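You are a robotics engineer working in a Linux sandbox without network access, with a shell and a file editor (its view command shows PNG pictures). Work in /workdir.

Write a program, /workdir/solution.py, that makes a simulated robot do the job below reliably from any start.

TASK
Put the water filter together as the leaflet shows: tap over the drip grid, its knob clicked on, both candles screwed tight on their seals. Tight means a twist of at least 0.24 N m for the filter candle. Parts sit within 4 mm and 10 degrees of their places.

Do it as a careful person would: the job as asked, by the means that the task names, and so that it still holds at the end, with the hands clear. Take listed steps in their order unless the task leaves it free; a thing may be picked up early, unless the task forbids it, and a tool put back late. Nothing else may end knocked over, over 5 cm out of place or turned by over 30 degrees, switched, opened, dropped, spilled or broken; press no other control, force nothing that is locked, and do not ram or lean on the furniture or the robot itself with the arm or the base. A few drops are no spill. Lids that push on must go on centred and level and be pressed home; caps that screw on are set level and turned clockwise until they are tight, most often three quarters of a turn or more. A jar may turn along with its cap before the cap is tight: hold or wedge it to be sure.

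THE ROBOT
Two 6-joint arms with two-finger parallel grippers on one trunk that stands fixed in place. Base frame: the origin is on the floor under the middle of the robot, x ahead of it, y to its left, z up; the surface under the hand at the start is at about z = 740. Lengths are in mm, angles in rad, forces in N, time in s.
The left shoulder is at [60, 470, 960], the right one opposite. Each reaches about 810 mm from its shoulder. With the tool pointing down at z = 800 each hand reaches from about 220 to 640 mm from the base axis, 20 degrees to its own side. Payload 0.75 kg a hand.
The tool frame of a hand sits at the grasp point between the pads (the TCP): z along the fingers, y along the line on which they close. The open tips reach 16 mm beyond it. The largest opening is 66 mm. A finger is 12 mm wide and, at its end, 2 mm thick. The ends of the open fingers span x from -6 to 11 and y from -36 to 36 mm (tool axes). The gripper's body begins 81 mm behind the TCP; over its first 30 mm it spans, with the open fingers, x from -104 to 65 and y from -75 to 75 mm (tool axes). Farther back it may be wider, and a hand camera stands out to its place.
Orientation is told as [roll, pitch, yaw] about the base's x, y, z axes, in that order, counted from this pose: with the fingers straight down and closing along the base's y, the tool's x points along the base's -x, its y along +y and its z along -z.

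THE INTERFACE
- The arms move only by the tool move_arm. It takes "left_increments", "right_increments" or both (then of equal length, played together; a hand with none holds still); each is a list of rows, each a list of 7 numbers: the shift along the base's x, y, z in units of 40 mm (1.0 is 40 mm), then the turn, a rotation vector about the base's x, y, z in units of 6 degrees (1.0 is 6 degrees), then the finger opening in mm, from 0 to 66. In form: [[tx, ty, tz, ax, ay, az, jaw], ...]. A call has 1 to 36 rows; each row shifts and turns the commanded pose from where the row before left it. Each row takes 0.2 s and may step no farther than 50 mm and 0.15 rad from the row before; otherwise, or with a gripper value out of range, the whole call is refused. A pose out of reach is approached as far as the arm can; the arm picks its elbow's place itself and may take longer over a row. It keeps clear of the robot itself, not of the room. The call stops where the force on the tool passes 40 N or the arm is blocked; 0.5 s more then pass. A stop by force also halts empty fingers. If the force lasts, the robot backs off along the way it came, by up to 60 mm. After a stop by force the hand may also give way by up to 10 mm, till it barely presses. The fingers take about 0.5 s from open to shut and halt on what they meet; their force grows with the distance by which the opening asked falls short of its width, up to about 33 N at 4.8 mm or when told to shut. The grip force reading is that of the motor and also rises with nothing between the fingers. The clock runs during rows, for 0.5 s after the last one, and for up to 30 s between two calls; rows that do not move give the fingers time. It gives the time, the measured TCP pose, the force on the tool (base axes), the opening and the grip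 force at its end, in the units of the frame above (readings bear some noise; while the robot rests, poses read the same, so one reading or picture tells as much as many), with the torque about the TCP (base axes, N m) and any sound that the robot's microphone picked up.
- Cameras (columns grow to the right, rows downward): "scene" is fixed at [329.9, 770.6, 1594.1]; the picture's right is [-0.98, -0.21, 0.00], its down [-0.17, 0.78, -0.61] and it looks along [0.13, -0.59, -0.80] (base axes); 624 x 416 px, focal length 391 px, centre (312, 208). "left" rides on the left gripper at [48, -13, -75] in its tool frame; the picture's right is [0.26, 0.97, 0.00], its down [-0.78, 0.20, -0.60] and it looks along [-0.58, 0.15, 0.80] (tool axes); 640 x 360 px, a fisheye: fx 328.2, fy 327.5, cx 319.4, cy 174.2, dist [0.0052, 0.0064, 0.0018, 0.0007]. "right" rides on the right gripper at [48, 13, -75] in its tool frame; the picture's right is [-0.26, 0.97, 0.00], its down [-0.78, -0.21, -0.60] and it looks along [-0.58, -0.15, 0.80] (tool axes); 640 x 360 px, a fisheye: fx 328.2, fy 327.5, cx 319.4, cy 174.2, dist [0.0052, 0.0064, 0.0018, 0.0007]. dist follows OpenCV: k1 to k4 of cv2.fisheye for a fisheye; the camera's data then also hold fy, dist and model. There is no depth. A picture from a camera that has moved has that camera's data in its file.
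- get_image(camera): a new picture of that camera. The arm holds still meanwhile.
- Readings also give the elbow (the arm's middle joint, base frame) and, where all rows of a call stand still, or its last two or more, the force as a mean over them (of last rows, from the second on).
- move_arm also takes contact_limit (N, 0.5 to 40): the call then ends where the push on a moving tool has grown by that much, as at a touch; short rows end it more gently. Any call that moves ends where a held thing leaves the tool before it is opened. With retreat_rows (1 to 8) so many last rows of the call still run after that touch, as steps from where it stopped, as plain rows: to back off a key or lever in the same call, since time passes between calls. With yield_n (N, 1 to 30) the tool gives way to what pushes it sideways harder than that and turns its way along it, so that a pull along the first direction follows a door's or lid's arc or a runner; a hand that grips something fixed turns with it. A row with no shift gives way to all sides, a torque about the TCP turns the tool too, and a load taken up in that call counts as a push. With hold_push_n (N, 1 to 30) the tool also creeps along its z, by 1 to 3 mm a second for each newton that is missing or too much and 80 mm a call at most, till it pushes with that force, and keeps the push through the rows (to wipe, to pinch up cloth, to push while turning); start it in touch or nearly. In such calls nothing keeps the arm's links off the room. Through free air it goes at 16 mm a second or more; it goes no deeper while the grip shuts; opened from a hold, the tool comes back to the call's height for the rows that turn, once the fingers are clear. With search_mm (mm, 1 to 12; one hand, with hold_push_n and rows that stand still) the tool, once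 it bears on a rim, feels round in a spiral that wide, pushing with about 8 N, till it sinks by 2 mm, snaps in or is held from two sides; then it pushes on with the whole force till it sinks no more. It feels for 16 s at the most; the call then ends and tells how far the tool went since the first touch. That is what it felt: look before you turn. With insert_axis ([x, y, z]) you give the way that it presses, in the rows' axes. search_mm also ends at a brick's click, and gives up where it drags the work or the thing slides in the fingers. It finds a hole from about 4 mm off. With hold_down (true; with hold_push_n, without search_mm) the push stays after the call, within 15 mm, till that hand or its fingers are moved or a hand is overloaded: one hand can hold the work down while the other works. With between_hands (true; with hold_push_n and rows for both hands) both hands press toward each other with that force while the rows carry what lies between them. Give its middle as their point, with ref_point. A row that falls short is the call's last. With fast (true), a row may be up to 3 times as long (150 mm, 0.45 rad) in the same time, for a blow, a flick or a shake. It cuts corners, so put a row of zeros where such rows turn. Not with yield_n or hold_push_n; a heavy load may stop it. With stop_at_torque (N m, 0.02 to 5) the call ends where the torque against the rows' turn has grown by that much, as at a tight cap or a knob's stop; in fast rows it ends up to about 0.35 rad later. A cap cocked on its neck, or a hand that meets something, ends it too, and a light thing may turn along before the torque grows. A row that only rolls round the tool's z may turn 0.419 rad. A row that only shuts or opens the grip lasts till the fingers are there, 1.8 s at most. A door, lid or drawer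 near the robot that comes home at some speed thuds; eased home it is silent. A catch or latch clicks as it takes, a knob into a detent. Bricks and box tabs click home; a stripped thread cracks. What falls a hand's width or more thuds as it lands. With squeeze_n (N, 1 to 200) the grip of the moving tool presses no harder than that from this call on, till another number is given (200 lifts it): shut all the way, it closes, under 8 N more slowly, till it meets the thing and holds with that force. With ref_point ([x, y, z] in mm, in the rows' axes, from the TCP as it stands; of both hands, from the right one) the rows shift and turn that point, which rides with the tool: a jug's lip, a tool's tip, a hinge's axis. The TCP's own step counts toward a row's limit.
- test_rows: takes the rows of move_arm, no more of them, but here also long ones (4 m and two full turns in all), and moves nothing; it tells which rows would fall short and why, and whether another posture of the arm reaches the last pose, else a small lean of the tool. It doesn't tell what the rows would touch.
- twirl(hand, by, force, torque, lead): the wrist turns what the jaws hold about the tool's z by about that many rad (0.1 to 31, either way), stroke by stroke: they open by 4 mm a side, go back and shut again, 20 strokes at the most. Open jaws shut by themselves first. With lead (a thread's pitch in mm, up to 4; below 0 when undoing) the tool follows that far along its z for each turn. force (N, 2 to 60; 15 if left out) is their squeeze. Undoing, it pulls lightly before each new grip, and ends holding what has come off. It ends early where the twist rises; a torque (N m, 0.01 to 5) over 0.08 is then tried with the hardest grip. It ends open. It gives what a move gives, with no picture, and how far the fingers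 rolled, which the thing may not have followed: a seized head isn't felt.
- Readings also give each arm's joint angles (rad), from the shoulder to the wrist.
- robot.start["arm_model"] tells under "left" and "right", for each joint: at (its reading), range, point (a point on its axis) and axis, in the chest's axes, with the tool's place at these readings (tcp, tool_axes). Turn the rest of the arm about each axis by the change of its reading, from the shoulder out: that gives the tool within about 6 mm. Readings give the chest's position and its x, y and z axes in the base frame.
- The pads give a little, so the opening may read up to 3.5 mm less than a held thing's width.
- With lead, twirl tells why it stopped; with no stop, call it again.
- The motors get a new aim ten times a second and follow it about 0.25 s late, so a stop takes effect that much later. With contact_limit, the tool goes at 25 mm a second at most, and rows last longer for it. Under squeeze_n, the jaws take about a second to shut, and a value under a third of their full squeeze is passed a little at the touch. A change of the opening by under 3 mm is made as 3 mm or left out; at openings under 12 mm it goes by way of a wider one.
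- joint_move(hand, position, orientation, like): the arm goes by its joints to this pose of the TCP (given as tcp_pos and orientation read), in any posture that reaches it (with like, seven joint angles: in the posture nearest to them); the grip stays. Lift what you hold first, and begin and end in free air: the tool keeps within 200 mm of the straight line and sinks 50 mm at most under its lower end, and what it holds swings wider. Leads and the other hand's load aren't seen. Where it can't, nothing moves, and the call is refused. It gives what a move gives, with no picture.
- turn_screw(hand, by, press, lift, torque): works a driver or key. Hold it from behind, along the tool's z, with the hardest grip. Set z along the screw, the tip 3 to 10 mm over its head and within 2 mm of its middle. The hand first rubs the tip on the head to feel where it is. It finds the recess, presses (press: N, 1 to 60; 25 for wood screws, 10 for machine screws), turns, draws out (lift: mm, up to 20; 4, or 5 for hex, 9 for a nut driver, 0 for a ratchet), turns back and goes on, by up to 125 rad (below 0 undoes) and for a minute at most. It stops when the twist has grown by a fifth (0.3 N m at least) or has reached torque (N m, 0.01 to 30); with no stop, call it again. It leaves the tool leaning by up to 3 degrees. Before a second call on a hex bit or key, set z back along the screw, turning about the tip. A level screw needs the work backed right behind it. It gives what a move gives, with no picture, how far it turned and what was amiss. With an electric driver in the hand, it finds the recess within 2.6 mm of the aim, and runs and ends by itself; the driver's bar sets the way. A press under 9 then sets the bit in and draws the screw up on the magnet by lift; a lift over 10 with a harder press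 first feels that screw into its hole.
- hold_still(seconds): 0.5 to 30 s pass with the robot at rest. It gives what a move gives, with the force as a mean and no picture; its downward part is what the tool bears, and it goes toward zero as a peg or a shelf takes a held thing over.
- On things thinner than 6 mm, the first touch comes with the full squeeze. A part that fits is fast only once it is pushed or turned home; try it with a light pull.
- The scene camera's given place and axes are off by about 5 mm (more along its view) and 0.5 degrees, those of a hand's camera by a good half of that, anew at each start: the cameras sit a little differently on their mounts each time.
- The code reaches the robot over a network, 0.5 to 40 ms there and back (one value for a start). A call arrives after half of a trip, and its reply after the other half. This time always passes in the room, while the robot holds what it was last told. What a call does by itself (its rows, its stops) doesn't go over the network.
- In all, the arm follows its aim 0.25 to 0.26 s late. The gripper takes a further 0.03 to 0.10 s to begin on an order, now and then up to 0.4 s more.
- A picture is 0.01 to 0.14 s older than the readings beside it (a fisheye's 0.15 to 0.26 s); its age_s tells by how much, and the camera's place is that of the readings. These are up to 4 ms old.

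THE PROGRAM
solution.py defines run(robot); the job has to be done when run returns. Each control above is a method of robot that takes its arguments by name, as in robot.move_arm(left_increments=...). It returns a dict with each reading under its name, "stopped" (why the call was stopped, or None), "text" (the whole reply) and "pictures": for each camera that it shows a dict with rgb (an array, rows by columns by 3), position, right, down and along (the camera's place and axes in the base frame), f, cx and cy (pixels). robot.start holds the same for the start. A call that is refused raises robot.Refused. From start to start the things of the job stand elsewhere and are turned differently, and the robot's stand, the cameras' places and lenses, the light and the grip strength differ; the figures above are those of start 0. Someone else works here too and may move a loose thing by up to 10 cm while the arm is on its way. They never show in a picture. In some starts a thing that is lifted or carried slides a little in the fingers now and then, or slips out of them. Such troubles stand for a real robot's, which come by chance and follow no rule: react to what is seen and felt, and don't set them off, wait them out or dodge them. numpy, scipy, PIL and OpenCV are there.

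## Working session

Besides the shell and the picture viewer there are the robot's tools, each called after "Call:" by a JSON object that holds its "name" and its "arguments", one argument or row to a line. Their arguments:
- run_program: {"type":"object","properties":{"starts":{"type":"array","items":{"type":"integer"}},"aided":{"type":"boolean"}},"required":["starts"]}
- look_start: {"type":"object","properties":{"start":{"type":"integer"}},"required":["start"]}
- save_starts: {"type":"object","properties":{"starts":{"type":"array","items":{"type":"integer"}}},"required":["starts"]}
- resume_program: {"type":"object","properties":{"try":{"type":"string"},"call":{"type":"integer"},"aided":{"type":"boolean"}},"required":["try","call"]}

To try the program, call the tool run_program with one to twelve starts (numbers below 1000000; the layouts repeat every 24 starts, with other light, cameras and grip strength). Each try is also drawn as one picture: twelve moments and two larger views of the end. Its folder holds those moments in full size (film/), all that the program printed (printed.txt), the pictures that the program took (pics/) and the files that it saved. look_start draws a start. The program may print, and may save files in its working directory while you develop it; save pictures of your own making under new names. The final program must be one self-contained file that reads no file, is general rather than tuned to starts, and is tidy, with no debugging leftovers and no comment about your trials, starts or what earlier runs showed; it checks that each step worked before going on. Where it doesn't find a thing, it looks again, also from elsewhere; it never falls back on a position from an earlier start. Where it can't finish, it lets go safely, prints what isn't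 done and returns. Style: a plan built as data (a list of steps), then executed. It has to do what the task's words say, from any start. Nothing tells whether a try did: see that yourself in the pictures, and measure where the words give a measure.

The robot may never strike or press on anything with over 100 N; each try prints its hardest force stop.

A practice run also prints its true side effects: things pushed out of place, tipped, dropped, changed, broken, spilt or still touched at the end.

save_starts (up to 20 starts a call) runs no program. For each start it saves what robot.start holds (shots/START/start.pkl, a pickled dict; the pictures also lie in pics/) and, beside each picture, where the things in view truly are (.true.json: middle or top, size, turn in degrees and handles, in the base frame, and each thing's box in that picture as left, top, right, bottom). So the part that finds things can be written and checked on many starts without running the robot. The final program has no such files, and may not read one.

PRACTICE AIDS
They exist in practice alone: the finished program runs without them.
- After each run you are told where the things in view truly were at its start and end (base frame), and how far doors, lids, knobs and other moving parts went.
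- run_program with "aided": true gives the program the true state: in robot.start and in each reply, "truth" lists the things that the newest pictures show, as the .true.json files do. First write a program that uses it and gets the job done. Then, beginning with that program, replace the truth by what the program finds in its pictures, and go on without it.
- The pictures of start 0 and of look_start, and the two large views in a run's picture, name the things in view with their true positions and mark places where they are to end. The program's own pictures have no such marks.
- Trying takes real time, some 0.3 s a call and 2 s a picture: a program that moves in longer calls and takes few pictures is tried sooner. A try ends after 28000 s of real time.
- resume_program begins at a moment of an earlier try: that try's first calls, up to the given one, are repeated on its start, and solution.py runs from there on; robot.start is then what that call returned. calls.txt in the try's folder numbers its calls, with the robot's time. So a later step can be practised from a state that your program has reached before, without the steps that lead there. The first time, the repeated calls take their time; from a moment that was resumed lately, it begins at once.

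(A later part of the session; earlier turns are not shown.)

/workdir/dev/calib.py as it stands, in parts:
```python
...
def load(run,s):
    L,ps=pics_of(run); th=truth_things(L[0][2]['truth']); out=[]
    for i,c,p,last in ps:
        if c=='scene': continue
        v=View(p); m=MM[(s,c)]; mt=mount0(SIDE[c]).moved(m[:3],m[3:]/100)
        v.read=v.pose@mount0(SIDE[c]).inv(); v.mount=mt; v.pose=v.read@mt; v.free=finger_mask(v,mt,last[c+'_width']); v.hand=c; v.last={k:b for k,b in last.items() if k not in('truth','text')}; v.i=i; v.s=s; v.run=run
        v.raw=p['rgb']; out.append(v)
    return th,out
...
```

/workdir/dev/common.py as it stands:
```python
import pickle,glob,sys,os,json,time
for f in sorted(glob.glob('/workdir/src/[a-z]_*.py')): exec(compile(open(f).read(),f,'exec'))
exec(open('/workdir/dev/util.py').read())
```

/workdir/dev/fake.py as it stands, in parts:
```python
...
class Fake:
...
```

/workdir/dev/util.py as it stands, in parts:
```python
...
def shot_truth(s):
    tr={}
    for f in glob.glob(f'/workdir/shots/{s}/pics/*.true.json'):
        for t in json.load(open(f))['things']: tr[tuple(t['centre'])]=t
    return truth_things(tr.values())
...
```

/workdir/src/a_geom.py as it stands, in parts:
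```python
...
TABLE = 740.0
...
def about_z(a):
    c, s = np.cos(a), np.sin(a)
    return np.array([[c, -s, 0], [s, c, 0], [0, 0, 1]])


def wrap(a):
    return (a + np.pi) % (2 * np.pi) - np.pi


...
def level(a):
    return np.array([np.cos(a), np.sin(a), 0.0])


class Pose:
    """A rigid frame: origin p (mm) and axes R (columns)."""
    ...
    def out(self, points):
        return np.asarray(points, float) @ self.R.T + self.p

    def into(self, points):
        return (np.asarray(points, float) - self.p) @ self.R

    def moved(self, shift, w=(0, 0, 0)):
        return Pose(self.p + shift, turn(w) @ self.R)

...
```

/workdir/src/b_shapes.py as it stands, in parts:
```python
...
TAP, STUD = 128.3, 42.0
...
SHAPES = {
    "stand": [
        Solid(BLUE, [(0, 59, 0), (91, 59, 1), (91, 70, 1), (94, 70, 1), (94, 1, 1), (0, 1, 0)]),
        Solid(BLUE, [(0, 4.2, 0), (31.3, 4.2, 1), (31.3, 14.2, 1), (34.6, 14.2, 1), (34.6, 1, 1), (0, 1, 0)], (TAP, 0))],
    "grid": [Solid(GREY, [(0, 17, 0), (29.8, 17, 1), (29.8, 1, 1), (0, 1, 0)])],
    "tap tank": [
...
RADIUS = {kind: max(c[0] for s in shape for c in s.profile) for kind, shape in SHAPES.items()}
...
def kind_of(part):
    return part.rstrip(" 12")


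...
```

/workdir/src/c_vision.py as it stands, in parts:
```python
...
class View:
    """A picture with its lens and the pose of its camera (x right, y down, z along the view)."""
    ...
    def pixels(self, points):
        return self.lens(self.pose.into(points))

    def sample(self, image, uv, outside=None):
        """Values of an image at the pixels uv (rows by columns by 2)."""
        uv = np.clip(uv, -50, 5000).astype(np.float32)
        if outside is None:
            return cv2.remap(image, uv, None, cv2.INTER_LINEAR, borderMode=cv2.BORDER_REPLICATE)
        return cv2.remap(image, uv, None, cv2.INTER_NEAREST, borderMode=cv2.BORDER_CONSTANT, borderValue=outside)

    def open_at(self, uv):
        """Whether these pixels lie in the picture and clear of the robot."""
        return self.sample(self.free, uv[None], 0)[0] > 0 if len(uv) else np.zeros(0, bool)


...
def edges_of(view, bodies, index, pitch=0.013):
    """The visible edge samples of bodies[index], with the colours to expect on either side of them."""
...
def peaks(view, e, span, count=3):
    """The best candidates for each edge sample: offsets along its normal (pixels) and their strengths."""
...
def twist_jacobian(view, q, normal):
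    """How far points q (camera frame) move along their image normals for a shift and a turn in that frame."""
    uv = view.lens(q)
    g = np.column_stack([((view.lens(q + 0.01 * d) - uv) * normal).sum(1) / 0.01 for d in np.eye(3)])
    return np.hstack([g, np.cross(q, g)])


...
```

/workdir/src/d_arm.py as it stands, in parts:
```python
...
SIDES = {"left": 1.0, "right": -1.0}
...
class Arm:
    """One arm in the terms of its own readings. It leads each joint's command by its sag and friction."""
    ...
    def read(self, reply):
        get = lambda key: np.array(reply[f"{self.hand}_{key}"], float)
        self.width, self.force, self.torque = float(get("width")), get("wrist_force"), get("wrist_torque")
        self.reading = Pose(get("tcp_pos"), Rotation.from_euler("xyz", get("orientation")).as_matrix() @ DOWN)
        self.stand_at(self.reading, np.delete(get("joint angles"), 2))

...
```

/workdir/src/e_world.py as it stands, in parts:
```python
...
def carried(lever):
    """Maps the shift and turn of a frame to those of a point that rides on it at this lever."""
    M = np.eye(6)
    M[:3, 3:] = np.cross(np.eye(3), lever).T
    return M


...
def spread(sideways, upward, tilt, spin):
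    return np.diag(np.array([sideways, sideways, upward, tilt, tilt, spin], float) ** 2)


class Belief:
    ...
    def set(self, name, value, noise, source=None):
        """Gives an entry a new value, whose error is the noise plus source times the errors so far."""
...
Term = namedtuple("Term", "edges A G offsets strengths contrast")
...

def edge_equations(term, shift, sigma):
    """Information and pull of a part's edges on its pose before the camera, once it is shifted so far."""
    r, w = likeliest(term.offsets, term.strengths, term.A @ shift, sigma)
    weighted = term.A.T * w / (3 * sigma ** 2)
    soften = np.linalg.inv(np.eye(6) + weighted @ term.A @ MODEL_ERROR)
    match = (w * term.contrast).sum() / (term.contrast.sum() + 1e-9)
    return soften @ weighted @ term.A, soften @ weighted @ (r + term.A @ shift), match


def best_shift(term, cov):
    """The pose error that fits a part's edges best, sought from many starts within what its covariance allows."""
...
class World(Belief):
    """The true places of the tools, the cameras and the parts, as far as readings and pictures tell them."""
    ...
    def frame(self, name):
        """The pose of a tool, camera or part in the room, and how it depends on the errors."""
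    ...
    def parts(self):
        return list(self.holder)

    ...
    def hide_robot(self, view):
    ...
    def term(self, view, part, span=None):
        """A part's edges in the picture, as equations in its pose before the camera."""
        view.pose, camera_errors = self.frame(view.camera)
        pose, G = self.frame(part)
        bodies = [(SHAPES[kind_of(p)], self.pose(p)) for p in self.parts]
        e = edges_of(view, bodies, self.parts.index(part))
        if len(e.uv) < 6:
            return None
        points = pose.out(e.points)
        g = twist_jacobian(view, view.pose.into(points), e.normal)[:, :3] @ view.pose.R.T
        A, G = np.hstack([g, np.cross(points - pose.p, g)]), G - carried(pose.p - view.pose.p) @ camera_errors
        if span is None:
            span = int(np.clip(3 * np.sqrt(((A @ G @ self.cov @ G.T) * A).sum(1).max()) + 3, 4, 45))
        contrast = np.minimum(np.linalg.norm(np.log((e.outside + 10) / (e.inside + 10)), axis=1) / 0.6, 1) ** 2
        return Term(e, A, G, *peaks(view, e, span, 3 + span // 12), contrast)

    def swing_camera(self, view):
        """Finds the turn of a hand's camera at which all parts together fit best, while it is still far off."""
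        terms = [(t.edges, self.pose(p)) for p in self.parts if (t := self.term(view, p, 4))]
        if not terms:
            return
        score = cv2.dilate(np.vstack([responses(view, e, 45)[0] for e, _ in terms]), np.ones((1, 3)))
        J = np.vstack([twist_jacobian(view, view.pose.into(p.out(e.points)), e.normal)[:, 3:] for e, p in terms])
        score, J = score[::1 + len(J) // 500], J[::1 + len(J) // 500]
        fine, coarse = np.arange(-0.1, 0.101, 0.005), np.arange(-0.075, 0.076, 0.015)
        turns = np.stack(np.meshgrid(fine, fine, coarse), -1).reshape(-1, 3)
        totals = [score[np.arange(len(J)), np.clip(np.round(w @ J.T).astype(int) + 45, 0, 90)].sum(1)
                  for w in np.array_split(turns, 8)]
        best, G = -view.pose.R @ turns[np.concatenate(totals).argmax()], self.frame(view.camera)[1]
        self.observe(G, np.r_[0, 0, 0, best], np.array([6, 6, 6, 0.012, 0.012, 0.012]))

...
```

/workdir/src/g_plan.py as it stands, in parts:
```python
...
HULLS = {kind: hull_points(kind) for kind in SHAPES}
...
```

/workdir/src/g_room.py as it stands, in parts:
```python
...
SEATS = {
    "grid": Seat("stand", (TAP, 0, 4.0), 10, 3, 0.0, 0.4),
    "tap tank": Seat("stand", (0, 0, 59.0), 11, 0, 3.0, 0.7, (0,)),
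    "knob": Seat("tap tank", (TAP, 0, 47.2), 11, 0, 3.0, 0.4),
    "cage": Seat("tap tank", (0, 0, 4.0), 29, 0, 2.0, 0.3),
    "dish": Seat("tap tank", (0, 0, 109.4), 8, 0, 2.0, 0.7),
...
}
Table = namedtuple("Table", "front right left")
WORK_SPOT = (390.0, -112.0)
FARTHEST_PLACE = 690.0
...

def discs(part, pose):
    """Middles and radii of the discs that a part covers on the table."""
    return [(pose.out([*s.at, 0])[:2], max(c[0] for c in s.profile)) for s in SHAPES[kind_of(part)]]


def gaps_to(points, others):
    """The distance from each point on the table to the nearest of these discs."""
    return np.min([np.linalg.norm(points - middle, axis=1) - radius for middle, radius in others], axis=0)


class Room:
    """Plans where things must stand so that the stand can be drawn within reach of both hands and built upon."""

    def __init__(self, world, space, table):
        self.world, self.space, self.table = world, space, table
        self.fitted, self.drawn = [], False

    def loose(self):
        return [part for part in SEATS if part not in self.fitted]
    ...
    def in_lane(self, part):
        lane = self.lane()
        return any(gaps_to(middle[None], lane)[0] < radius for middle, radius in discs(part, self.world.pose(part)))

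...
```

```bash
cd /workdir && tail -n 22 runs/011_start0/dev.txt | cut -c1-220; python3 -c "
import cv2,numpy as np,glob
fs=[f'shots/{s}/pics/000_scene.png' for s in (2,5,7,13,21,26,30,35,38)]
a=[cv2.imread(f) for f in fs]; print([x.shape for x in a])
a=[cv2.resize(x,(624,416)) for x in a]
cv2.imwrite('dev/m.png',np.vstack([np.hstack(a[i:i+3]) for i in (0,3,6)]))"
```

```text
  File "solution.py", line 1498, in g
    log(n.upper(),*[(np.round(x.p).astype(int) if isinstance(x,Pose) else x) for x in a]); return f(self,*a,**k)
                                                                                                  ~^^^^^^^^^^^^^
  File "solution.py", line 1537, in fit
    h,s.facing=s.fetch(part); s.offer(part,s.facing); log('misfit',s.misfit(part)); save_state(s,'offered '+part)
               ~~~~~~~^^^^^^
  File "solution.py", line 1445, in fetch
    self.pick(part, move.grasp)
    ~~~~~~~~~^^^^^^^^^^^^^^^^^^
  File "solution.py", line 1498, in g
    log(n.upper(),*[(np.round(x.p).astype(int) if isinstance(x,Pose) else x) for x in a]); return f(self,*a,**k)
                                                                                                  ~^^^^^^^^^^^^^
  File "solution.py", line 1324, in pick
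    self.take_hold(part, grasp)
    ~~~~~~~~~~~~~~^^^^^^^^^^^^^
  File "solution.py", line 1313, in take_hold
    self.confirm(hand, part)
    ~~~~~~~~~~~~^^^^^^^^^^^^
  File "solution.py", line 1304, in confirm
    raise Trouble(f"the {part} is not where it was")
<run_path>.Trouble: the grid is not where it was

[(416, 624, 3), (416, 624, 3), (416, 624, 3), (416, 624, 3), (416, 624, 3), (416, 624, 3), (416, 624, 3), (416, 624, 3), (416, 624, 3)]
```

View /workdir/dev/m.png

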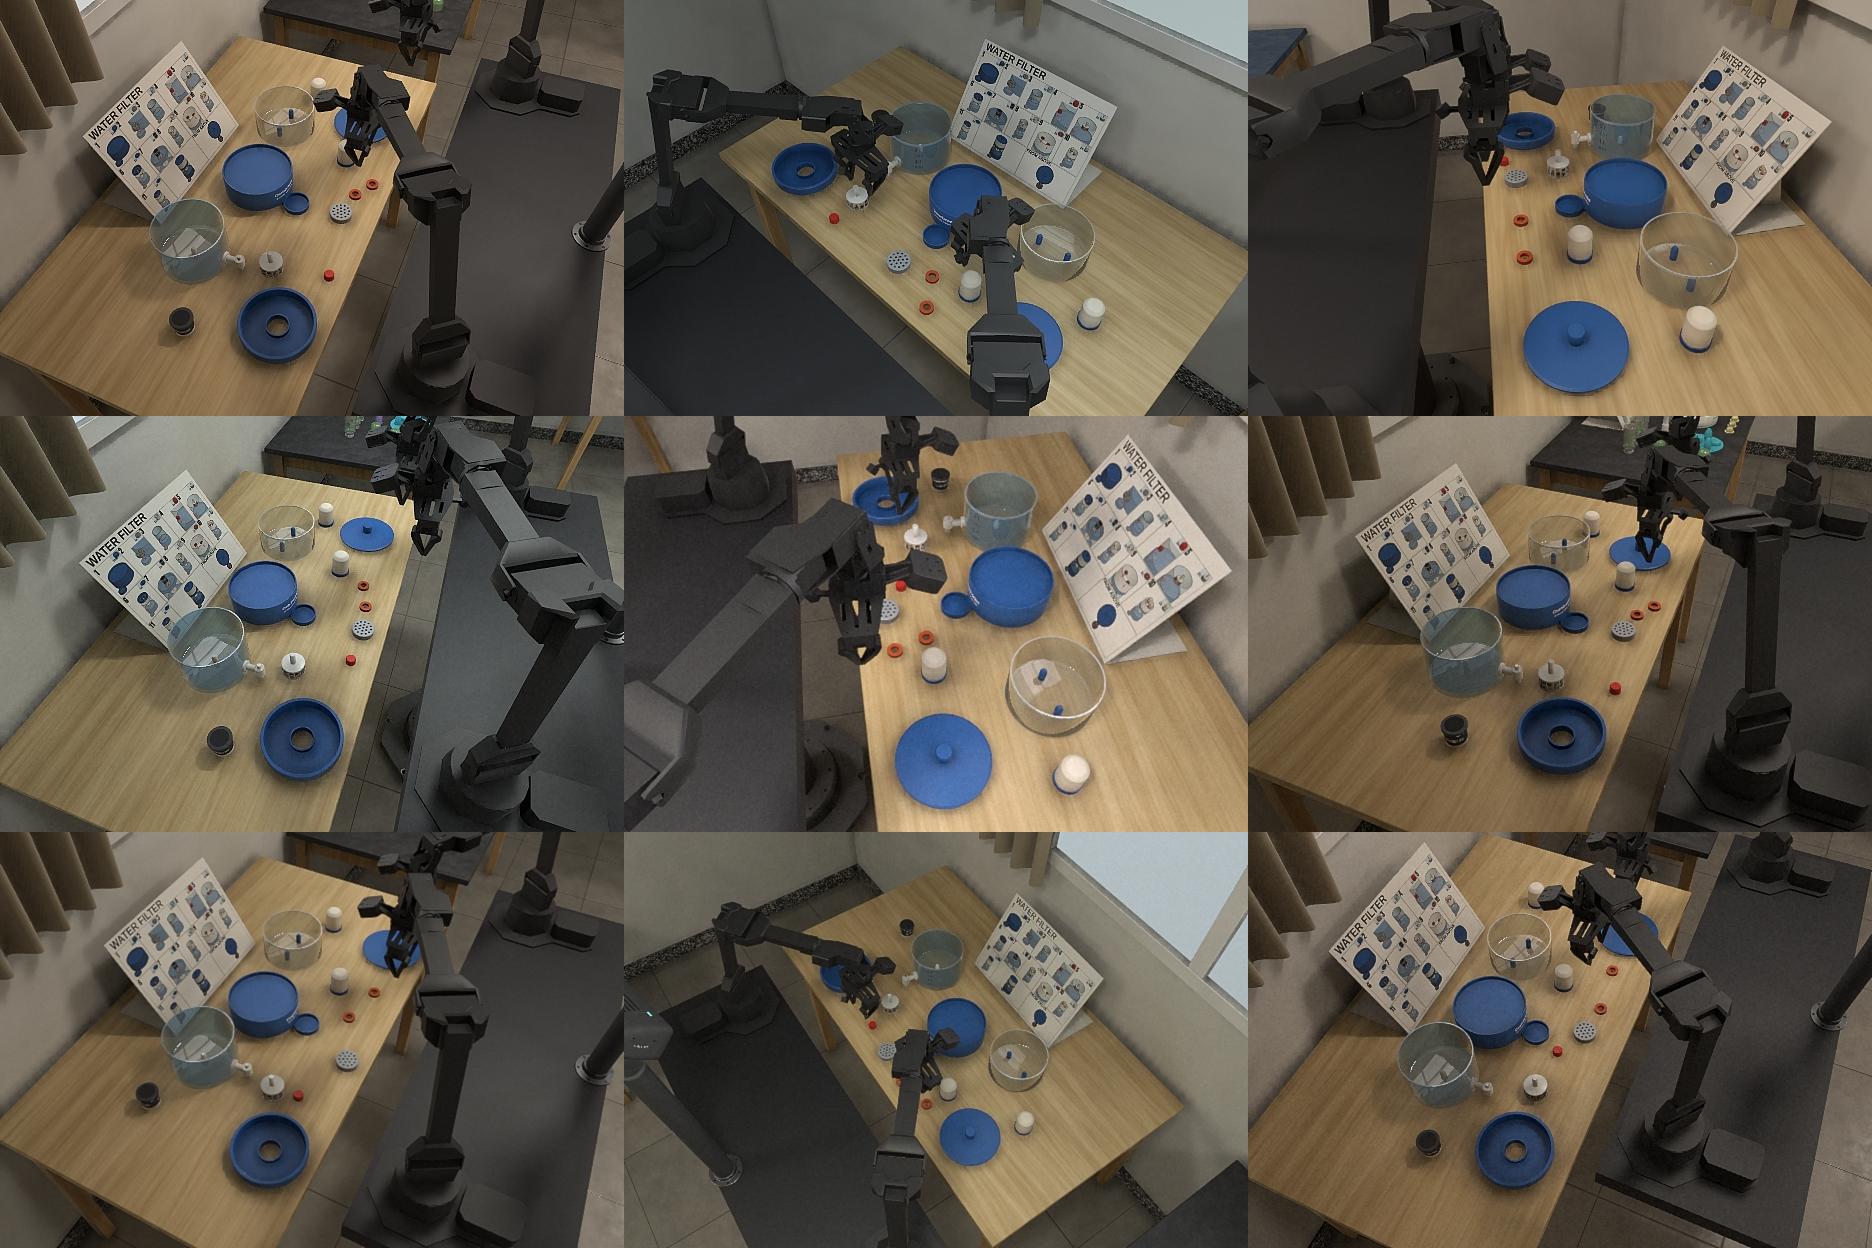

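```bash
cd /workdir && cat > dev/col.py <<'E'
exec(open('/workdir/dev/common.py').read())
np.set_printoptions(suppress=True,linewidth=220,precision=2)
def tones(v):
    log=np.log(v.rgb+6); t=np.dstack([log[...,0]-log[...,1],log[...,2]-log[...,1],log[...,1]])
    x,y=np.meshgrid(np.arange(320,760,12.),np.arange(-400,700,12.)); uv=v.pixels(np.dstack([x,y,TABLE+0*x])).reshape(-1,2)
    s=v.sample(t,uv[None])[0][v.open_at(uv)]; s=s[(s[:,0]>0.03)&(s[:,0]<0.4)&(s[:,1]<-0.2)]
    w=np.median(s,0); return t-w,w
M={'stand':[(0,59,40)],'lid':[(0,16,60)],'dish':[(0,12,55)],'seal':[(0,9,13)],'knob':[(0,16,5)],'candle':[(0,65,8),(0,30,0)],'cage':[(0,32,18)],'grid':[(0,17,15)],'cartridge':[(0,49,12)],'tap tank':[(0,60,40),(TAP,40,2)],'candle tank':[(STUD,28,1),(0,93,86.7),(0,40,10)]}
D={};Ws=[]
for s in range(40):
    d=pickle.load(open(f'shots/{s}/start.pkl','rb')); v=View(d['pictures']['scene']); t,w=tones(v); Ws.append(w)
    for k,p in shot_truth(s):
        for i,(at,z,r) in enumerate(M[k]):
            a=np.arange(12)*np.pi/6; uv=v.pixels(p.out(np.c_[at+r*np.cos(a),r*np.sin(a),z+0*a])); D.setdefault((k,i),[]).append(np.median(v.sample(t,uv[None])[0],0))
print('wood',np.percentile(Ws,[0,50,100],axis=0).T)
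for k,a in D.items(): print(k,*np.percentile(a,[10,30,50,70,90],axis=0).T)
D={};Ws=[]
for f in glob.glob('runs/009_start0/snap/*.pkl'):
    S=pickle.load(open(f,'rb'))
    if S['camera']=='scene': continue
    v=View(S['pic']); t,w=tones(v); Ws.append(w)
print('wood hand',np.percentile(Ws,[0,10,50,90,100],axis=0).T)
E
OMP_NUM_THREADS=1 python3 dev/col.py
```

```text
wood [[ 0.08  0.14  0.19]
 [-0.35 -0.31 -0.26]
 [ 4.74  4.86  5.13]]
('stand', 0) [-0.69 -0.48 -0.47 -0.45 -0.44] [0.65 0.66 0.67 0.69 0.77] [-0.41 -0.26 -0.23 -0.22 -0.19]
('grid', 0) [-0.16 -0.15 -0.15 -0.15 -0.15] [0.29 0.29 0.29 0.3  0.31] [0.04 0.08 0.1  0.13 0.15]
('tap tank', 0) [-0.24 -0.22 -0.19 -0.16 -0.16] [0.22 0.24 0.26 0.28 0.29] [-0.34 -0.24 -0.2  -0.14 -0.05]
('tap tank', 1) [-0.12 -0.11 -0.1  -0.09 -0.07] [0.17 0.2  0.21 0.22 0.23] [-0.32 -0.14 -0.03  0.09  0.15]
('cage', 0) [-0.13 -0.13 -0.12 -0.12 -0.11] [0.22 0.23 0.24 0.24 0.25] [0.03 0.12 0.16 0.21 0.26]
('dish', 0) [-0.58 -0.47 -0.45 -0.42 -0.37] [0.6  0.65 0.67 0.68 0.73] [-0.92 -0.74 -0.69 -0.63 -0.59]
('cartridge', 0) [-0.14 -0.13 -0.13 -0.12 -0.11] [0.26 0.27 0.28 0.28 0.29] [-1.23 -1.19 -1.15 -1.12 -0.97]
('candle tank', 0) [-0.41 -0.21 -0.14 -0.1  -0.08] [0.18 0.23 0.32 0.38 0.58] [-0.83 -0.45 -0.17  0.05  0.25]
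('candle tank', 1) [-0.06 -0.05 -0.04 -0.04 -0.03] [0.03 0.06 0.07 0.09 0.13] [-0.01  0.03  0.07  0.1   0.17]
('candle tank', 2) [-0.11 -0.1  -0.09 -0.08 -0.07] [0.13 0.18 0.19 0.2  0.23] [-0.06  0.05  0.14  0.21  0.26]
('lid', 0) [-0.6  -0.57 -0.54 -0.44 -0.15] [0.31 0.65 0.71 0.73 0.74] [-0.81 -0.41 -0.33 -0.28 -0.23]
('seal', 0) [0.07 0.21 0.31 0.39 0.5 ] [-0.08 -0.05 -0.03 -0.02 -0.01] [-0.61 -0.42 -0.3  -0.2   0.08]
('knob', 0) [0.15 0.54 0.7  0.78 0.9 ] [0.   0.05 0.11 0.14 0.18] [-1.02 -0.66 -0.59 -0.51 -0.17]
('candle', 0) [-0.11 -0.1  -0.1  -0.09 -0.08] [0.16 0.19 0.2  0.2  0.22] [0.21 0.3  0.38 0.45 0.49]
('candle', 1) [-0.1  -0.06 -0.04 -0.03 -0.02] [0.08 0.09 0.11 0.14 0.22] [-0.27 -0.18 -0.11 -0.01  0.29]
wood hand [[ 0.1   0.1   0.12  0.13  0.13]
 [-0.33 -0.32 -0.28 -0.27 -0.26]
 [ 4.69  4.77  5.01  5.16  5.25]]
```

```bash
cd /workdir && cat > src/f_find.py <<'E'


# ---------------------------------------------------------------- finding the parts and the table

# A level ring of a part, at a height and so far along its x, that shows a colour ("not ..." for any other).
Mark = namedtuple("Mark", "colour z inner outer at", defaults=(0.0,))
MARKS = {
    "stand": [Mark("blue", 68, 60, 90), Mark("blue", 60, 0, 50), Mark("blue", 12, 0, 29, TAP), Mark("not blue", 68, 102, 112)],
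    "grid": [Mark("pale", 17, 18, 28), Mark("not pale", 12, 40, 48)],
    "tap tank": [Mark("ice", 60, 0, 75), Mark("tinted", 36, 0, 9, TAP), Mark("not tinted", 36, 0, 16, TAP + 36)],
    "knob": [Mark("red", 13, 0, 10), Mark("not red", 9, 22, 28)],
    "cage": [Mark("pale", 32, 8, 27), Mark("not pale", 32, 38, 46)],
    "dish": [Mark("blue", 22, 45, 86), Mark("not blue", 8, 0, 13), Mark("not blue", 25, 100, 110)],
    "cartridge": [Mark("dark", 48, 0, 24), Mark("not dark", 35, 42, 50)],
    "candle tank": [Mark("stud", 27, 0, 5, STUD), Mark("stud", 27, 0, 5, -STUD), Mark("not blue", 27, 15, 24, STUD),
                    Mark("not blue", 27, 15, 24, -STUD), Mark("not dark", 27, 0, 60)],
    "seal": [Mark("red", 7, 10, 16), Mark("not red", 5, 23, 29)],
    "candle": [Mark("pale", 62, 0, 20), Mark("not pale", 62, 34, 42)],
    "lid": [Mark("blue", 14, 60, 87), Mark("blue", 20, 0, 30), Mark("not blue", 13, 97, 107)],
}
CELL = 3.0
SEARCH_X, SEARCH_Y = np.meshgrid(np.arange(130, 880, CELL), np.arange(-700, 1000, CELL), indexing="ij")

Find = namedtuple("Find", "score kind pose")
Table = namedtuple("Table", "front right left")


def ramp(x, a, b):
    return np.clip((x - a) / (b - a), 0, 1)


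class Chart:
    """A picture's colours, measured against the wood of the table and laid out on level planes."""

    def __init__(self, view):
        self.view, self.planes = view, {}
        log = np.log(view.rgb + 6)
        tones = np.dstack([log[..., 0] - log[..., 1], log[..., 2] - log[..., 1], log[..., 1]])
        middle = (abs(SEARCH_X - 540) < 220) & (abs(SEARCH_Y - 150) < 550)
        wood = view.sample(tones, self.plane(0)[0])[middle & self.plane(0)[1]]
        wood = wood[(wood[:, 0] > 0.03) & (wood[:, 0] < 0.4) & (wood[:, 1] < -0.2)]
        red, blue, light = np.moveaxis(tones - (np.median(wood, 0) if len(wood) > 200 else [0.13, -0.3, 4.9]), 2, 0)
        tinted = ramp(blue, 0.09, 0.16) * ramp(blue, 0.55, 0.42) * ramp(red, 0.05, 0)
        self.colours = {
            "blue": ramp(blue, 0.38, 0.52) * ramp(red, -0.15, -0.28), "stud": ramp(blue, 0.2, 0.45) * ramp(red, -0.1, -0.24),
            "red": ramp(red, 0.1, 0.26), "tinted": tinted, "pale": tinted * ramp(light, -0.35, -0.08),
            "ice": tinted * ramp(red, -0.1, -0.16) * ramp(light, -0.8, -0.55),
            "dark": ramp(light, -0.6, -0.9) * ramp(blue, 0.55, 0.42),
            "wood": ramp(abs(blue), 0.15, 0.09) * ramp(abs(red), 0.1, 0.06) * ramp(light, -0.7, -0.45)}

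    def plane(self, z):
        """The pixels of a level plane's cells, and which of them can be seen."""
        if z not in self.planes:
            uv = self.view.pixels(np.dstack([SEARCH_X, SEARCH_Y, np.full_like(SEARCH_X, TABLE + z)]))
            self.planes[z] = uv, self.view.sample(self.view.free, uv, 0) > 0
        return self.planes[z]

    def shows(self, mark):
        """For each cell, how much of this mark is seen round it."""
        uv, free = self.plane(mark.z)
        colour = self.view.sample(self.colours[mark.colour.split()[-1]].astype(np.float32), uv)
        colour = np.where(free, 1 - colour, 0.8) if mark.colour.startswith("not") else np.where(free, colour, 0.3)
        n = int(mark.outer / CELL)
        r = CELL * np.hypot(*np.mgrid[-n:n + 1, -n:n + 1])
        ring = ((r >= mark.inner) & (r <= mark.outer)).astype(np.float32)
        return cv2.filter2D(colour.astype(np.float32), -1, ring / ring.sum())

    def guesses(self, kind, allowed, count):
        """The likeliest places for a kind of part, by its colours alone."""
        layers = [(mark.at / CELL, np.log(np.maximum(self.shows(mark), 0.01))) for mark in MARKS[kind]]
        yaws = np.arange(72) * np.pi / 36 if any(at for at, _ in layers) else [0.0]
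        best, best_yaw = np.full(allowed.shape, -np.inf), np.zeros(allowed.shape)
        for yaw in yaws:
            total = sum(np.roll(layer, np.round(-at * level(yaw)[:2]).astype(int), (0, 1)) for at, layer in layers)
            best_yaw, best = np.where(total > best, yaw, best_yaw), np.maximum(best, total)
        best = np.where(allowed, np.exp(best / 2), 0)
        for _ in range(count):
            i = np.unravel_index(best.argmax(), best.shape)
            if best[i] < 0.42:
                return
            yield best[i], Pose([SEARCH_X[i], SEARCH_Y[i], TABLE], about_z(best_yaw[i]))
            best[np.hypot(SEARCH_X - SEARCH_X[i], SEARCH_Y - SEARCH_Y[i]) < 12 + RADIUS[kind] / 3] = 0

    def table_votes(self):
        """Which cells of the table's plane are seen as wood (1), as something else (-1) or not at all (0)."""
        uv, free = self.plane(0)
        return np.where(self.view.sample(self.colours["wood"].astype(np.float32), uv) > 0.5, 1, -1) * free


def table_from(votes):
    """The front, right and left edges of the table, from the votes of several pictures."""
    wood, seen = np.any(np.array(votes) > 0, axis=0), np.any(np.array(votes) != 0, axis=0)

    def edge(axis, band, places, start, step):
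        count, share = (np.compress(band, a, axis).sum(axis) for a in (seen, wood))
        i = np.abs(places - start).argmin()
        while 0 < i < len(places) - 1 and count[i] > 12 and share[i] > 0.45 * count[i]:
            i += step
        return float(places[i - step])

    xs, ys = SEARCH_X[:, 0], SEARCH_Y[0]
    return Table(edge(1, abs(ys - 150) < 500, xs, 340, -1),
                 edge(0, abs(xs - 560) < 240, ys, -330, -1), edge(0, abs(xs - 560) < 240, ys, 600, 1))


def discs(part, pose):
    """Middles and radii of the discs that a part covers on the table."""
    return [(pose.out([*s.at, 0])[:2], max(c[0] for c in s.profile)) for s in SHAPES[kind_of(part)]]


def gaps_to(points, others):
    """The distance from each point on the table to the nearest of these discs."""
    return np.min([np.linalg.norm(points - middle, axis=-1) - radius for middle, radius in others] +
                  [np.full(points.shape[:-1], 999.0)], axis=0)


def try_out(view, kind, pose, bodies):
    """How well the edges of a part fit near a guessed pose, and the pose at which they do."""
    for doubt in (6.0, 1.5):
        cov = spread(doubt, doubt / 6, doubt / 1000, doubt / 70)
        term = edge_term(view, bodies + [(SHAPES[kind], pose)], len(bodies), np.eye(6), cov)
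        if term is None or term.contrast.sum() < 7:
            return 0.0, pose
        shift = best_shift(term, cov)
        pose, match = pose.moved(shift[:3], shift[3:]), edge_equations(term, shift, 0.8)[2]
    return match, pose


def search(chart, wanted, known, allowed):
    """Finds as many parts of each kind as are wanted, in the allowed cells and beside the known parts."""
    bodies = [(SHAPES[kind_of(part)], pose) for part, pose in known.items()]
    taken = [disc for part, pose in known.items() for disc in discs(part, pose)]
    room, finds = gaps_to(np.dstack([SEARCH_X, SEARCH_Y]), taken), []
    for kind in set(wanted):
        for look, guess in chart.guesses(kind, allowed & (room > RADIUS[kind] - 12), 4 + 2 * wanted.count(kind)):
            match, pose = try_out(chart.view, kind, guess, bodies)
            finds.append(Find(match * look, kind, pose))
    chosen, wanted = [], list(wanted)
    for find in sorted(finds, key=lambda f: (-f.score - RADIUS[f.kind] / 600, f.kind)):
        apart = all(gaps_to(middle, taken) > radius - 12 for middle, radius in discs(find.kind, find.pose))
        if find.score > 0.3 and find.kind in wanted and apart:
            wanted.remove(find.kind)
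            chosen.append(find)
            taken += discs(find.kind, find.pose)
    return chosen
E
python3 - <<'E'
p='/workdir/src/g_room.py'; s=open(p).read()
a=s.index('def discs('); b=s.index('class Room')
s=s[:a]+s[b:]
s=s.replace('Table = namedtuple("Table", "front right left")\n','')
s=s.replace("gaps_to(middle[None], lane)[0]","gaps_to(middle, lane)")
open(p,'w').write(s)
p='/workdir/src/e_world.py'; s=open(p).read()
a=s.index('        pose, G = self.frame(part)\n        bodies'); b=s.index('    def swing_camera')
s=s[:a]+'''        pose, G = self.frame(part)
        bodies = [(SHAPES[kind_of(p)], self.pose(p)) for p in self.parts]
        return edge_term(view, bodies, self.parts.index(part), G - carried(pose.p - view.pose.p) @ camera_errors, self.cov, span)

'''+s[b:]
s=s.replace('''def edge_equations(''','''def edge_term(view, bodies, index, G, cov, span=None):
    """The edges of bodies[index] as equations in its pose before the camera, whose error is G times that of cov."""
    e, pose = edges_of(view, bodies, index), bodies[index][1]
    if len(e.uv) < 6:
        return None
    points = pose.out(e.points)
    g = twist_jacobian(view, view.pose.into(points), e.normal)[:, :3] @ view.pose.R.T
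    A = np.hstack([g, np.cross(points - pose.p, g)])
    if span is None:
        span = int(np.clip(3 * np.sqrt(((A @ (G @ cov @ G.T)) * A).sum(1).max()) + 3, 4, 45))
    contrast = np.minimum(np.linalg.norm(np.log((e.outside + 10) / (e.inside + 10)), axis=1) / 0.6, 1) ** 2
    return Term(e, A, G, *peaks(view, e, span, 3 + span // 12), contrast)


def edge_equations(''',1)
s=s.replace('''        """A part's edges in the picture, as equations in its pose before the camera."""
''','')
open(p,'w').write(s)
E
cat > dev/t5.py <<'E'
exec(open('/workdir/dev/fake.py').read())
KINDS=['stand']+[kind_of(p) for p in SEATS]
for shot in map(int,sys.argv[1:]):
    r=Fake(shot); arms={h:Arm(r,h) for h in SIDES}; W=World(r,arms); v=View(r.start['pictures']['scene']); v.camera='scene'; W.hide_robot(v)
    t=time.time(); c=Chart(v); F=search(c,KINDS,{},(SEARCH_X>240)&(SEARCH_X<790)&(SEARCH_Y>-560)&(SEARCH_Y<880)); T=shot_truth(shot); out=[]; left=list(T)
    for f in F:
        cand=[x for x in left if x[0]==f.kind and np.linalg.norm((x[1].p-f.pose.p)[:2])<28]
        if cand:
            left.remove(cand[0]); dy=wrap(f.pose.yaw-cand[0][1].yaw) if f.kind in('stand','tap tank') else wrap(2*(f.pose.yaw-cand[0][1].yaw))/2 if f.kind=='candle tank' else 0
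            if f.score<0.42 or abs(dy)>0.1: out.append(f'{f.kind} {f.score:.2f} y{dy:.2f}')
        else: out.append(f'FALSE {f.kind} {f.score:.2f} {f.pose.p[:2].round()}')
    miss=[f"{k}({v.open_at(v.pixels(p.out(HULLS[k]))).mean():.1f})" for k,p in left]
    print(shot,f'{time.time()-t:.1f}s','MISS',*miss,'|','; '.join(out),tuple(table_from([c.table_votes()])),flush=True)
E
(OMP_NUM_THREADS=1 python3 dev/t5.py $(seq 0 19) > dev/o1.txt 2>&1 &  OMP_NUM_THREADS=1 python3 dev/t5.py $(seq 20 39) > dev/o2.txt 2>&1; wait); cat dev/o1.txt dev/o2.txt
```

```text
0 5.1s MISS |  (283.0, -568.0, 722.0)
1 4.5s MISS candle tank(1.0) | stand 0.55 y1.73 (289.0, -532.0, 710.0)
2 4.3s MISS lid(0.0) candle(0.4) candle(0.0) | tap tank 0.50 y1.75 (271.0, -544.0, 743.0)
3 4.8s MISS lid(0.1) candle(0.0) | tap tank 0.57 y-3.12; stand 0.55 y1.89 (283.0, -478.0, 749.0)
4 4.4s MISS lid(0.0) candle(0.0) | tap tank 0.51 y1.83; candle tank 0.35 y0.00; seal 0.41 y0.00 (286.0, -538.0, 755.0)
5 4.7s MISS cage(0.4) cartridge(0.0) lid(0.2) candle(0.2) | stand 0.32 y-2.75; tap tank 0.32 y-2.85 (283.0, -553.0, 596.0)
6 4.8s MISS | stand 0.49 y1.78 (283.0, -532.0, 755.0)
7 4.0s MISS cartridge(1.0) | stand 0.52 y-2.36; dish 0.35 y0.00 (292.0, -478.0, 596.0)
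8 4.9s MISS | stand 0.54 y1.76; lid 0.39 y0.00 (274.0, -553.0, 743.0)
9 4.6s MISS lid(0.4) candle(0.2) | stand 0.54 y1.60 (286.0, -466.0, 746.0)
10 4.4s MISS lid(0.5) |  (292.0, -556.0, 746.0)
11 4.5s MISS cage(0.3) dish(0.0) knob(0.0) |  (298.0, -490.0, 746.0)
12 4.6s MISS lid(0.3) candle(0.3) | tap tank 0.51 y1.92; candle tank 0.36 y-0.01 (283.0, -559.0, 740.0)
13 4.4s MISS | stand 0.54 y2.26 (274.0, -556.0, 746.0)
14 4.5s MISS stand(1.0) |  (232.0, -403.0, 896.0)
15 4.2s MISS candle(0.5) | tap tank 0.51 y-1.35 (292.0, -421.0, 755.0)
16 4.7s MISS candle tank(1.0) | stand 0.55 y1.69 (295.0, -544.0, 752.0)
17 4.4s MISS | stand 0.54 y1.73 (286.0, -559.0, 737.0)
18 4.1s MISS | stand 0.51 y1.80 (241.0, -511.0, 764.0)
19 3.9s MISS stand(1.0) |  (283.0, -526.0, 752.0)
20 5.4s MISS | tap tank 0.48 y-1.22; candle tank 0.41 y0.02 (301.0, -562.0, 758.0)
21 4.5s MISS grid(0.0) cage(0.0) dish(0.3) cartridge(0.5) knob(0.0) | stand 0.50 y-2.02; FALSE cartridge 0.33 [555. 510.] (280.0, -451.0, 767.0)
22 4.2s MISS grid(1.0) cage(1.0) candle tank(1.0) lid(0.0) candle(0.4) | FALSE grid 0.81 [507. 318.]; tap tank 0.54 y1.76; FALSE cage 0.54 [402. 184.] (298.0, -562.0, 734.0)
23 4.8s MISS lid(0.4) candle(0.5) |  (289.0, -514.0, 758.0)
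24 4.4s MISS candle tank(0.6) lid(0.0) candle(0.1) candle(0.0) | stand 0.53 y2.00; FALSE candle 0.32 [656. -89.] (277.0, -529.0, 749.0)
25 4.2s MISS stand(0.4) grid(0.0) cage(1.0) candle tank(0.6) seal(1.0) knob(0.1) candle(0.0) | FALSE grid 0.81 [464. 300.]; FALSE knob 0.68 [393. -78.]; FALSE cage 0.32 [ 669. -169.] (277.0, -538.0, 758.0)
26 4.8s MISS | stand 0.55 y1.87; lid 0.41 y0.00 (298.0, -556.0, 746.0)
27 4.4s MISS lid(0.2) candle(0.2) | stand 0.54 y1.68 (289.0, -418.0, 746.0)
28 4.7s MISS dish(0.0) cartridge(1.0) knob(0.6) | stand 0.52 y-2.34 (292.0, -472.0, 773.0)
29 3.8s MISS stand(0.0) tap tank(0.2) cartridge(0.2) lid(0.4) seal(0.0) seal(0.1) candle(0.0) |  (289.0, -493.0, 596.0)
30 4.3s MISS lid(0.2) | stand 0.53 y2.03; candle tank 0.42 y-0.01 (292.0, -577.0, 740.0)
31 4.4s MISS lid(0.2) candle(0.3) | stand 0.54 y1.61; tap tank 0.50 y-1.47 (292.0, -541.0, 749.0)
32 4.2s MISS candle tank(1.0) | lid 0.40 y0.00 (289.0, -487.0, 758.0)
33 4.9s MISS | stand 0.55 y1.55 (277.0, -523.0, 758.0)
34 4.0s MISS lid(0.0) candle(0.8) candle(0.4) |  (274.0, -583.0, 746.0)
35 4.1s MISS stand(0.5) grid(0.0) cage(0.5) dish(0.0) seal(0.0) seal(0.0) candle(0.8) candle(1.0) | FALSE grid 0.67 [ 577. -310.]; tap tank 0.49 y-2.68 (283.0, -541.0, 770.0)
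36 4.1s MISS | tap tank 0.53 y1.38; candle tank 0.39 y-0.01 (286.0, -553.0, 749.0)
37 4.6s MISS lid(0.0) candle(0.0) candle(0.0) |  (295.0, -562.0, 758.0)
38 4.5s MISS lid(0.0) candle(0.1) | tap tank 0.51 y2.85 (232.0, -394.0, 899.0)
39 4.1s MISS candle tank(1.0) lid(0.6) | tap tank 0.47 y-1.42 (289.0, -550.0, 710.0)
```

```bash
cd /workdir && cat > dev/t6.py <<'E'
exec(open('/workdir/dev/fake.py').read())
shot=int(sys.argv[1]); r=Fake(shot); arms={h:Arm(r,h) for h in SIDES}; W=World(r,arms); v=View(r.start['pictures']['scene']); v.camera='scene'; W.hide_robot(v)
c=Chart(v); al=(SEARCH_X>240)&(SEARCH_X<790)&(SEARCH_Y>-560)&(SEARCH_Y<880)
for k in sys.argv[2:]:
    print(k,[(p.p.round(),round(p.yaw,2)) for kk,p in shot_truth(shot) if kk==k])
    for l,g in c.guesses(k,al,6):
        m,p=try_out(v,k,g,[]); print('  ',round(l,2),g.p[:2],round(g.yaw,2),round(m,2),p.p.round(),round(p.yaw,2),[round(float(c.shows(mk)[int((g.out([mk.at,0,0])[0]-130)/3),int((g.out([mk.at,0,0])[1]+700)/3)]),2) for mk in MARKS[k]])
E
for a in "1 stand candle_tank" "2 tap_tank" "14 stand" "22 grid cage candle_tank" "16 candle_tank" "25 knob seal cage grid" "7 cartridge dish"; do python3 -c "
import sys; sys.argv=['x']+[a.replace('_',' ') for a in '$a'.split()]; print(sys.argv); exec(open('dev/t6.py').read())"; done
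```

```text
['x', '1', 'stand', 'candle tank']
stand [(array([623.,  74., 740.]), 2.93)]
   0.87 [619.  89.] -1.66 0.63 [621.  85. 739.] -1.62 [1.0, 1.0, 1.0, 0.76]
   0.82 [ 412. -163.] -1.92 0.2 [ 405. -149.  739.] -1.92 [0.68, 1.0, 1.0, 0.98]
   0.74 [601. 137.] -1.75 0.16 [608. 134. 740.] -1.8 [0.93, 1.0, 1.0, 0.58]
   0.7 [412. 497.] -1.31 0.23 [407. 506. 739.] -1.44 [0.72, 0.84, 0.75, 1.0]
   0.62 [ 370. -175.] -1.4 0.2 [ 390. -158.  739.] -1.4 [0.52, 0.98, 1.0, 0.76]
   0.62 [559. 158.] -1.4 0.09 [566. 167. 740.] -1.4 [0.69, 0.95, 1.0, 0.58]
candle tank [(array([ 662., -147.,  740.]), -1.61)]
   0.88 [ 664. -145.] 1.48 0.58 [ 660. -132.  739.] 1.54 [0.9, 0.65, 0.99, 0.94, 0.99]
   0.68 [679. 371.] 0.79 0.22 [678. 362. 739.] 0.76 [0.74, 0.61, 1.0, 1.0, 1.0]
   0.63 [631. -76.] 2.53 0.24 [626. -55. 739.] 2.44 [0.8, 0.89, 0.5, 1.0, 0.98]
   0.61 [685. -64.] 1.05 0.2 [679. -55. 740.] 1.14 [1.0, 0.89, 0.41, 1.0, 0.98]
   0.58 [775.  35.] 2.88 0.23 [765.  36. 740.] 2.78 [0.99, 0.97, 0.45, 0.77, 0.98]
   0.57 [766. 344.] 2.27 0.21 [779. 334. 741.] 2.28 [0.55, 0.57, 1.0, 1.0, 0.92]
['x', '2', 'tap tank']
tap tank [(array([684., 354., 740.]), -3.11)]
   0.98 [706. 305.] 1.83 0.2 [701. 299. 740.] 1.73 [0.97, 1.0, 1.0]
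   0.97 [667. 347.] -1.31 0.52 [663. 350. 739.] -1.36 [0.93, 1.0, 1.0]
   0.9 [709. 347.] -1.57 0.18 [698. 354. 740.] -1.65 [0.82, 1.0, 1.0]
   0.9 [664. 305.] 1.75 0.22 [666. 314. 740.] 1.65 [0.81, 1.0, 1.0]
   0.88 [661. 392.] -2.71 0.27 [661. 384. 740.] -2.83 [0.8, 0.97, 0.97]
   0.86 [748. 308.] -3.05 0.17 [743. 301. 740.] -3.13 [0.73, 1.0, 1.0]
['x', '14', 'stand']
stand [(array([595., 291., 740.]), -3.09)]
   0.9 [586. 290.] -1.48 0.6 [590. 288. 739.] -1.48 [0.97, 1.0, 1.0, 0.83]
   0.82 [334. -46.] -1.75 0.2 [337. -31. 739.] -1.75 [0.67, 1.0, 1.0, 1.0]
   0.76 [346. 641.] -1.05 0.24 [333. 643. 740.] -1.07 [0.75, 0.84, 0.87, 1.0]
   0.67 [508. 344.] -1.22 0.17 [506. 343. 740.] -1.22 [0.7, 0.92, 1.0, 0.7]
   0.67 [556. 344.] -1.57 0.18 [564. 341. 740.] -1.55 [0.77, 0.99, 1.0, 0.58]
   0.61 [376. -58.] -2.09 0.15 [378. -56. 740.] -2.17 [0.49, 0.99, 1.0, 0.76]
['x', '22', 'grid', 'cage', 'candle tank']
grid [(array([396., 190., 740.]), 1.99)]
   1.0 [508. 317.] 0.0 0.81 [507. 318. 740.] -0.0 [0.99, 1.0]
   0.96 [403. 179.] 0.0 0.75 [403. 180. 740.] -0.0 [0.91, 1.0]
   0.86 [ 658. -367.] 0.0 0.5 [ 664. -368.  740.] -0.0 [0.74, 0.99]
   0.75 [ 685. -145.] 0.0 0.47 [ 680. -152.  740.] -0.0 [0.9, 0.63]
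   0.72 [ 634. -187.] 0.0 0.46 [ 643. -190.  740.] -0.0 [0.78, 0.66]
   0.71 [ 691. -121.] 0.0 0.45 [ 690. -125.  740.] 0.0 [0.71, 0.7]
cage [(array([498., 333., 740.]), 1.31)]
   1.0 [505. 323.] 0.0 0.77 [505. 322. 740.] 0.0 [0.99, 1.0]
   0.96 [400. 188.] 0.0 0.56 [402. 184. 740.] 0.0 [0.91, 1.0]
   0.93 [ 655. -352.] 0.0 0.34 [ 658. -350.  740.] 0.0 [0.86, 1.0]
   0.76 [ 628. -178.] 0.0 0.48 [ 627. -174.  740.] 0.0 [0.84, 0.69]
   0.76 [ 679. -130.] 0.0 0.45 [ 680. -138.  740.] -0.0 [0.92, 0.62]
   0.71 [ 685. -109.] 0.0 0.48 [ 684. -112.  740.] -0.0 [0.74, 0.68]
candle tank [(array([ 671., -138.,  740.]), -1.75)]
   0.48 [526.  53.] 2.62 0.18 [530.  56. 740.] 2.58 [0.85, 0.93, 0.57, 0.49, 1.0]
   0.47 [523.  98.] 2.27 0.13 [523.  93. 740.] 2.35 [1.0, 0.73, 0.48, 0.47, 0.97]
   0.47 [541. 155.] 0.61 0.14 [547. 149. 740.] 0.61 [0.97, 1.0, 0.47, 0.46, 0.96]
   0.46 [730.  71.] 1.48 0.15 [721.  63. 740.] 1.42 [1.0, 1.0, 0.46, 0.43, 1.0]
   0.46 [370. 431.] 2.27 0.16 [367. 441. 740.] 2.18 [0.94, 0.88, 0.49, 0.49, 0.99]
   0.46 [376. 530.] 0.79 0.15 [385. 523. 740.] 0.77 [1.0, 0.98, 0.42, 0.47, 0.99]
['x', '16', 'candle tank']
candle tank [(array([ 661., -145.,  740.]), -1.59)]
   0.68 [727. 368.] 0.7 0.44 [724. 340. 741.] 0.69 [0.61, 0.75, 1.0, 1.0, 1.0]
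   0.62 [661. 365.] 2.53 0.2 [649. 363. 740.] 2.58 [0.51, 0.74, 1.0, 1.0, 1.0]
   0.57 [784. 350.] 2.27 0.19 [783. 356. 740.] 2.2 [0.53, 0.52, 1.0, 1.0, 1.0]
   0.54 [ 478. -100.] 1.31 0.22 [469. -87. 739.] 1.33 [0.67, 0.89, 0.99, 0.5, 0.97]
   0.54 [784. 200.] 0.26 0.27 [785. 197. 740.] 0.29 [0.62, 0.93, 1.0, 0.5, 0.98]
   0.53 [682. 401.] 2.88 0.15 [688. 403. 740.] 2.87 [0.48, 0.58, 1.0, 1.0, 1.0]
['x', '25', 'knob', 'seal', 'cage', 'grid']
knob [(array([394., 232., 740.]), 1.05)]
   1.0 [394. -79.] 0.0 0.68 [393. -78. 740.] 0.0 [0.99, 1.0]
   0.98 [337.   8.] 0.0 0.68 [337.  11. 740.] 0.0 [0.97, 0.99]
   0.77 [382. -67.] 0.0 0.68 [392. -78. 740.] -0.0 [0.76, 0.78]
   0.74 [325.  20.] 0.0 0.64 [337.  11. 740.] -0.0 [0.72, 0.75]
   0.65 [388. 248.] 0.0 0.0 [388. 248. 740.] 0.0 [0.47, 0.89]
   0.63 [346.  23.] 0.0 0.36 [347.  18. 740.] -0.0 [0.61, 0.65]
seal [(array([348.,  -6., 740.]), 1.38), (array([405., -94., 740.]), 1.71)]
   0.99 [394. -82.] 0.0 0.49 [394. -81. 740.] -0.0 [0.98, 1.0]
   0.98 [340.   8.] 0.0 0.58 [338.   8. 740.] 0.0 [0.99, 0.98]
   0.61 [385. 242.] 0.0 0.0 [385. 242. 740.] 0.0 [0.43, 0.87]
   0.56 [388. -64.] 0.0 0.56 [393. -80. 740.] 0.0 [0.4, 0.77]
   0.56 [346.  26.] 0.0 0.29 [338.  32. 740.] 0.0 [0.46, 0.67]
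   0.55 [322.  11.] 0.0 0.53 [337.   8. 740.] -0.0 [0.41, 0.74]
cage [(array([466., 295., 740.]), 1.33)]
   0.99 [457. 305.] 0.0 0.77 [460. 304. 740.] -0.0 [1.0, 0.99]
   0.89 [ 631. -307.] 0.0 0.39 [ 624. -310.  740.] -0.0 [0.84, 0.96]
   0.78 [ 661. -178.] 0.0 0.42 [ 669. -169.  740.] 0.0 [0.77, 0.79]
   0.76 [787. -16.] 0.0 0.26 [786. -12. 740.] -0.0 [0.9, 0.65]
   0.76 [ 682. -160.] 0.0 0.41 [ 692. -155.  740.] -0.0 [0.81, 0.71]
   0.71 [ 697. -142.] 0.0 0.45 [ 696. -142.  740.] 0.0 [0.67, 0.74]
grid [(array([378.,  78., 740.]), 1.73)]
   0.99 [466. 299.] 0.0 0.81 [464. 300. 740.] 0.0 [1.0, 0.99]
   0.79 [ 640. -319.] 0.0 0.45 [ 644. -316.  740.] 0.0 [0.68, 0.93]
   0.76 [ 670. -184.] 0.0 0.0 [ 670. -184.  740.] 0.0 [0.75, 0.77]
   0.72 [ 703. -163.] 0.0 0.47 [ 705. -157.  740.] -0.0 [0.68, 0.76]
   0.71 [721. 374.] 0.0 0.38 [727. 375. 740.] 0.0 [0.99, 0.5]
   0.68 [733. 350.] 0.0 0.37 [733. 348. 740.] -0.0 [0.91, 0.5]
['x', '7', 'cartridge', 'dish']
cartridge [(array([645., 489., 740.]), 1.55)]
   0.75 [ 271. -400.] 0.0 0.29 [ 261. -400.  740.] -0.0 [0.99, 0.57]
   0.72 [343. 221.] 0.0 0.09 [339. 224. 740.] -0.0 [0.59, 0.88]
   0.71 [ 271. -379.] 0.0 0.25 [ 261. -383.  740.] 0.0 [0.99, 0.51]
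   0.64 [ 250. -397.] 0.0 0.24 [ 260. -391.  740.] 0.0 [0.99, 0.42]
   0.64 [ 271. -421.] 0.0 0.1 [ 267. -420.  740.] 0.0 [0.67, 0.61]
   0.64 [343. 242.] 0.0 0.12 [345. 245. 740.] -0.0 [0.46, 0.88]
dish [(array([418., 444., 740.]), 1.55)]
   0.6 [424. 419.] 0.0 0.58 [421. 419. 740.] -0.0 [0.59, 0.89, 0.69]
   0.6 [529.   2.] 0.0 0.23 [527.   1. 740.] -0.0 [0.53, 1.0, 0.68]
   0.55 [526. 110.] 0.0 0.21 [525. 111. 740.] -0.0 [0.59, 0.97, 0.53]
   0.54 [475. 335.] 0.0 0.25 [480. 339. 740.] 0.0 [0.36, 0.99, 0.84]
   0.54 [ 406. -400.] 0.0 0.13 [ 401. -402.  740.] 0.0 [0.45, 1.0, 0.63]
   0.53 [ 448. -406.] 0.0 0.15 [ 458. -403.  740.] -0.0 [0.44, 1.0, 0.63]
```

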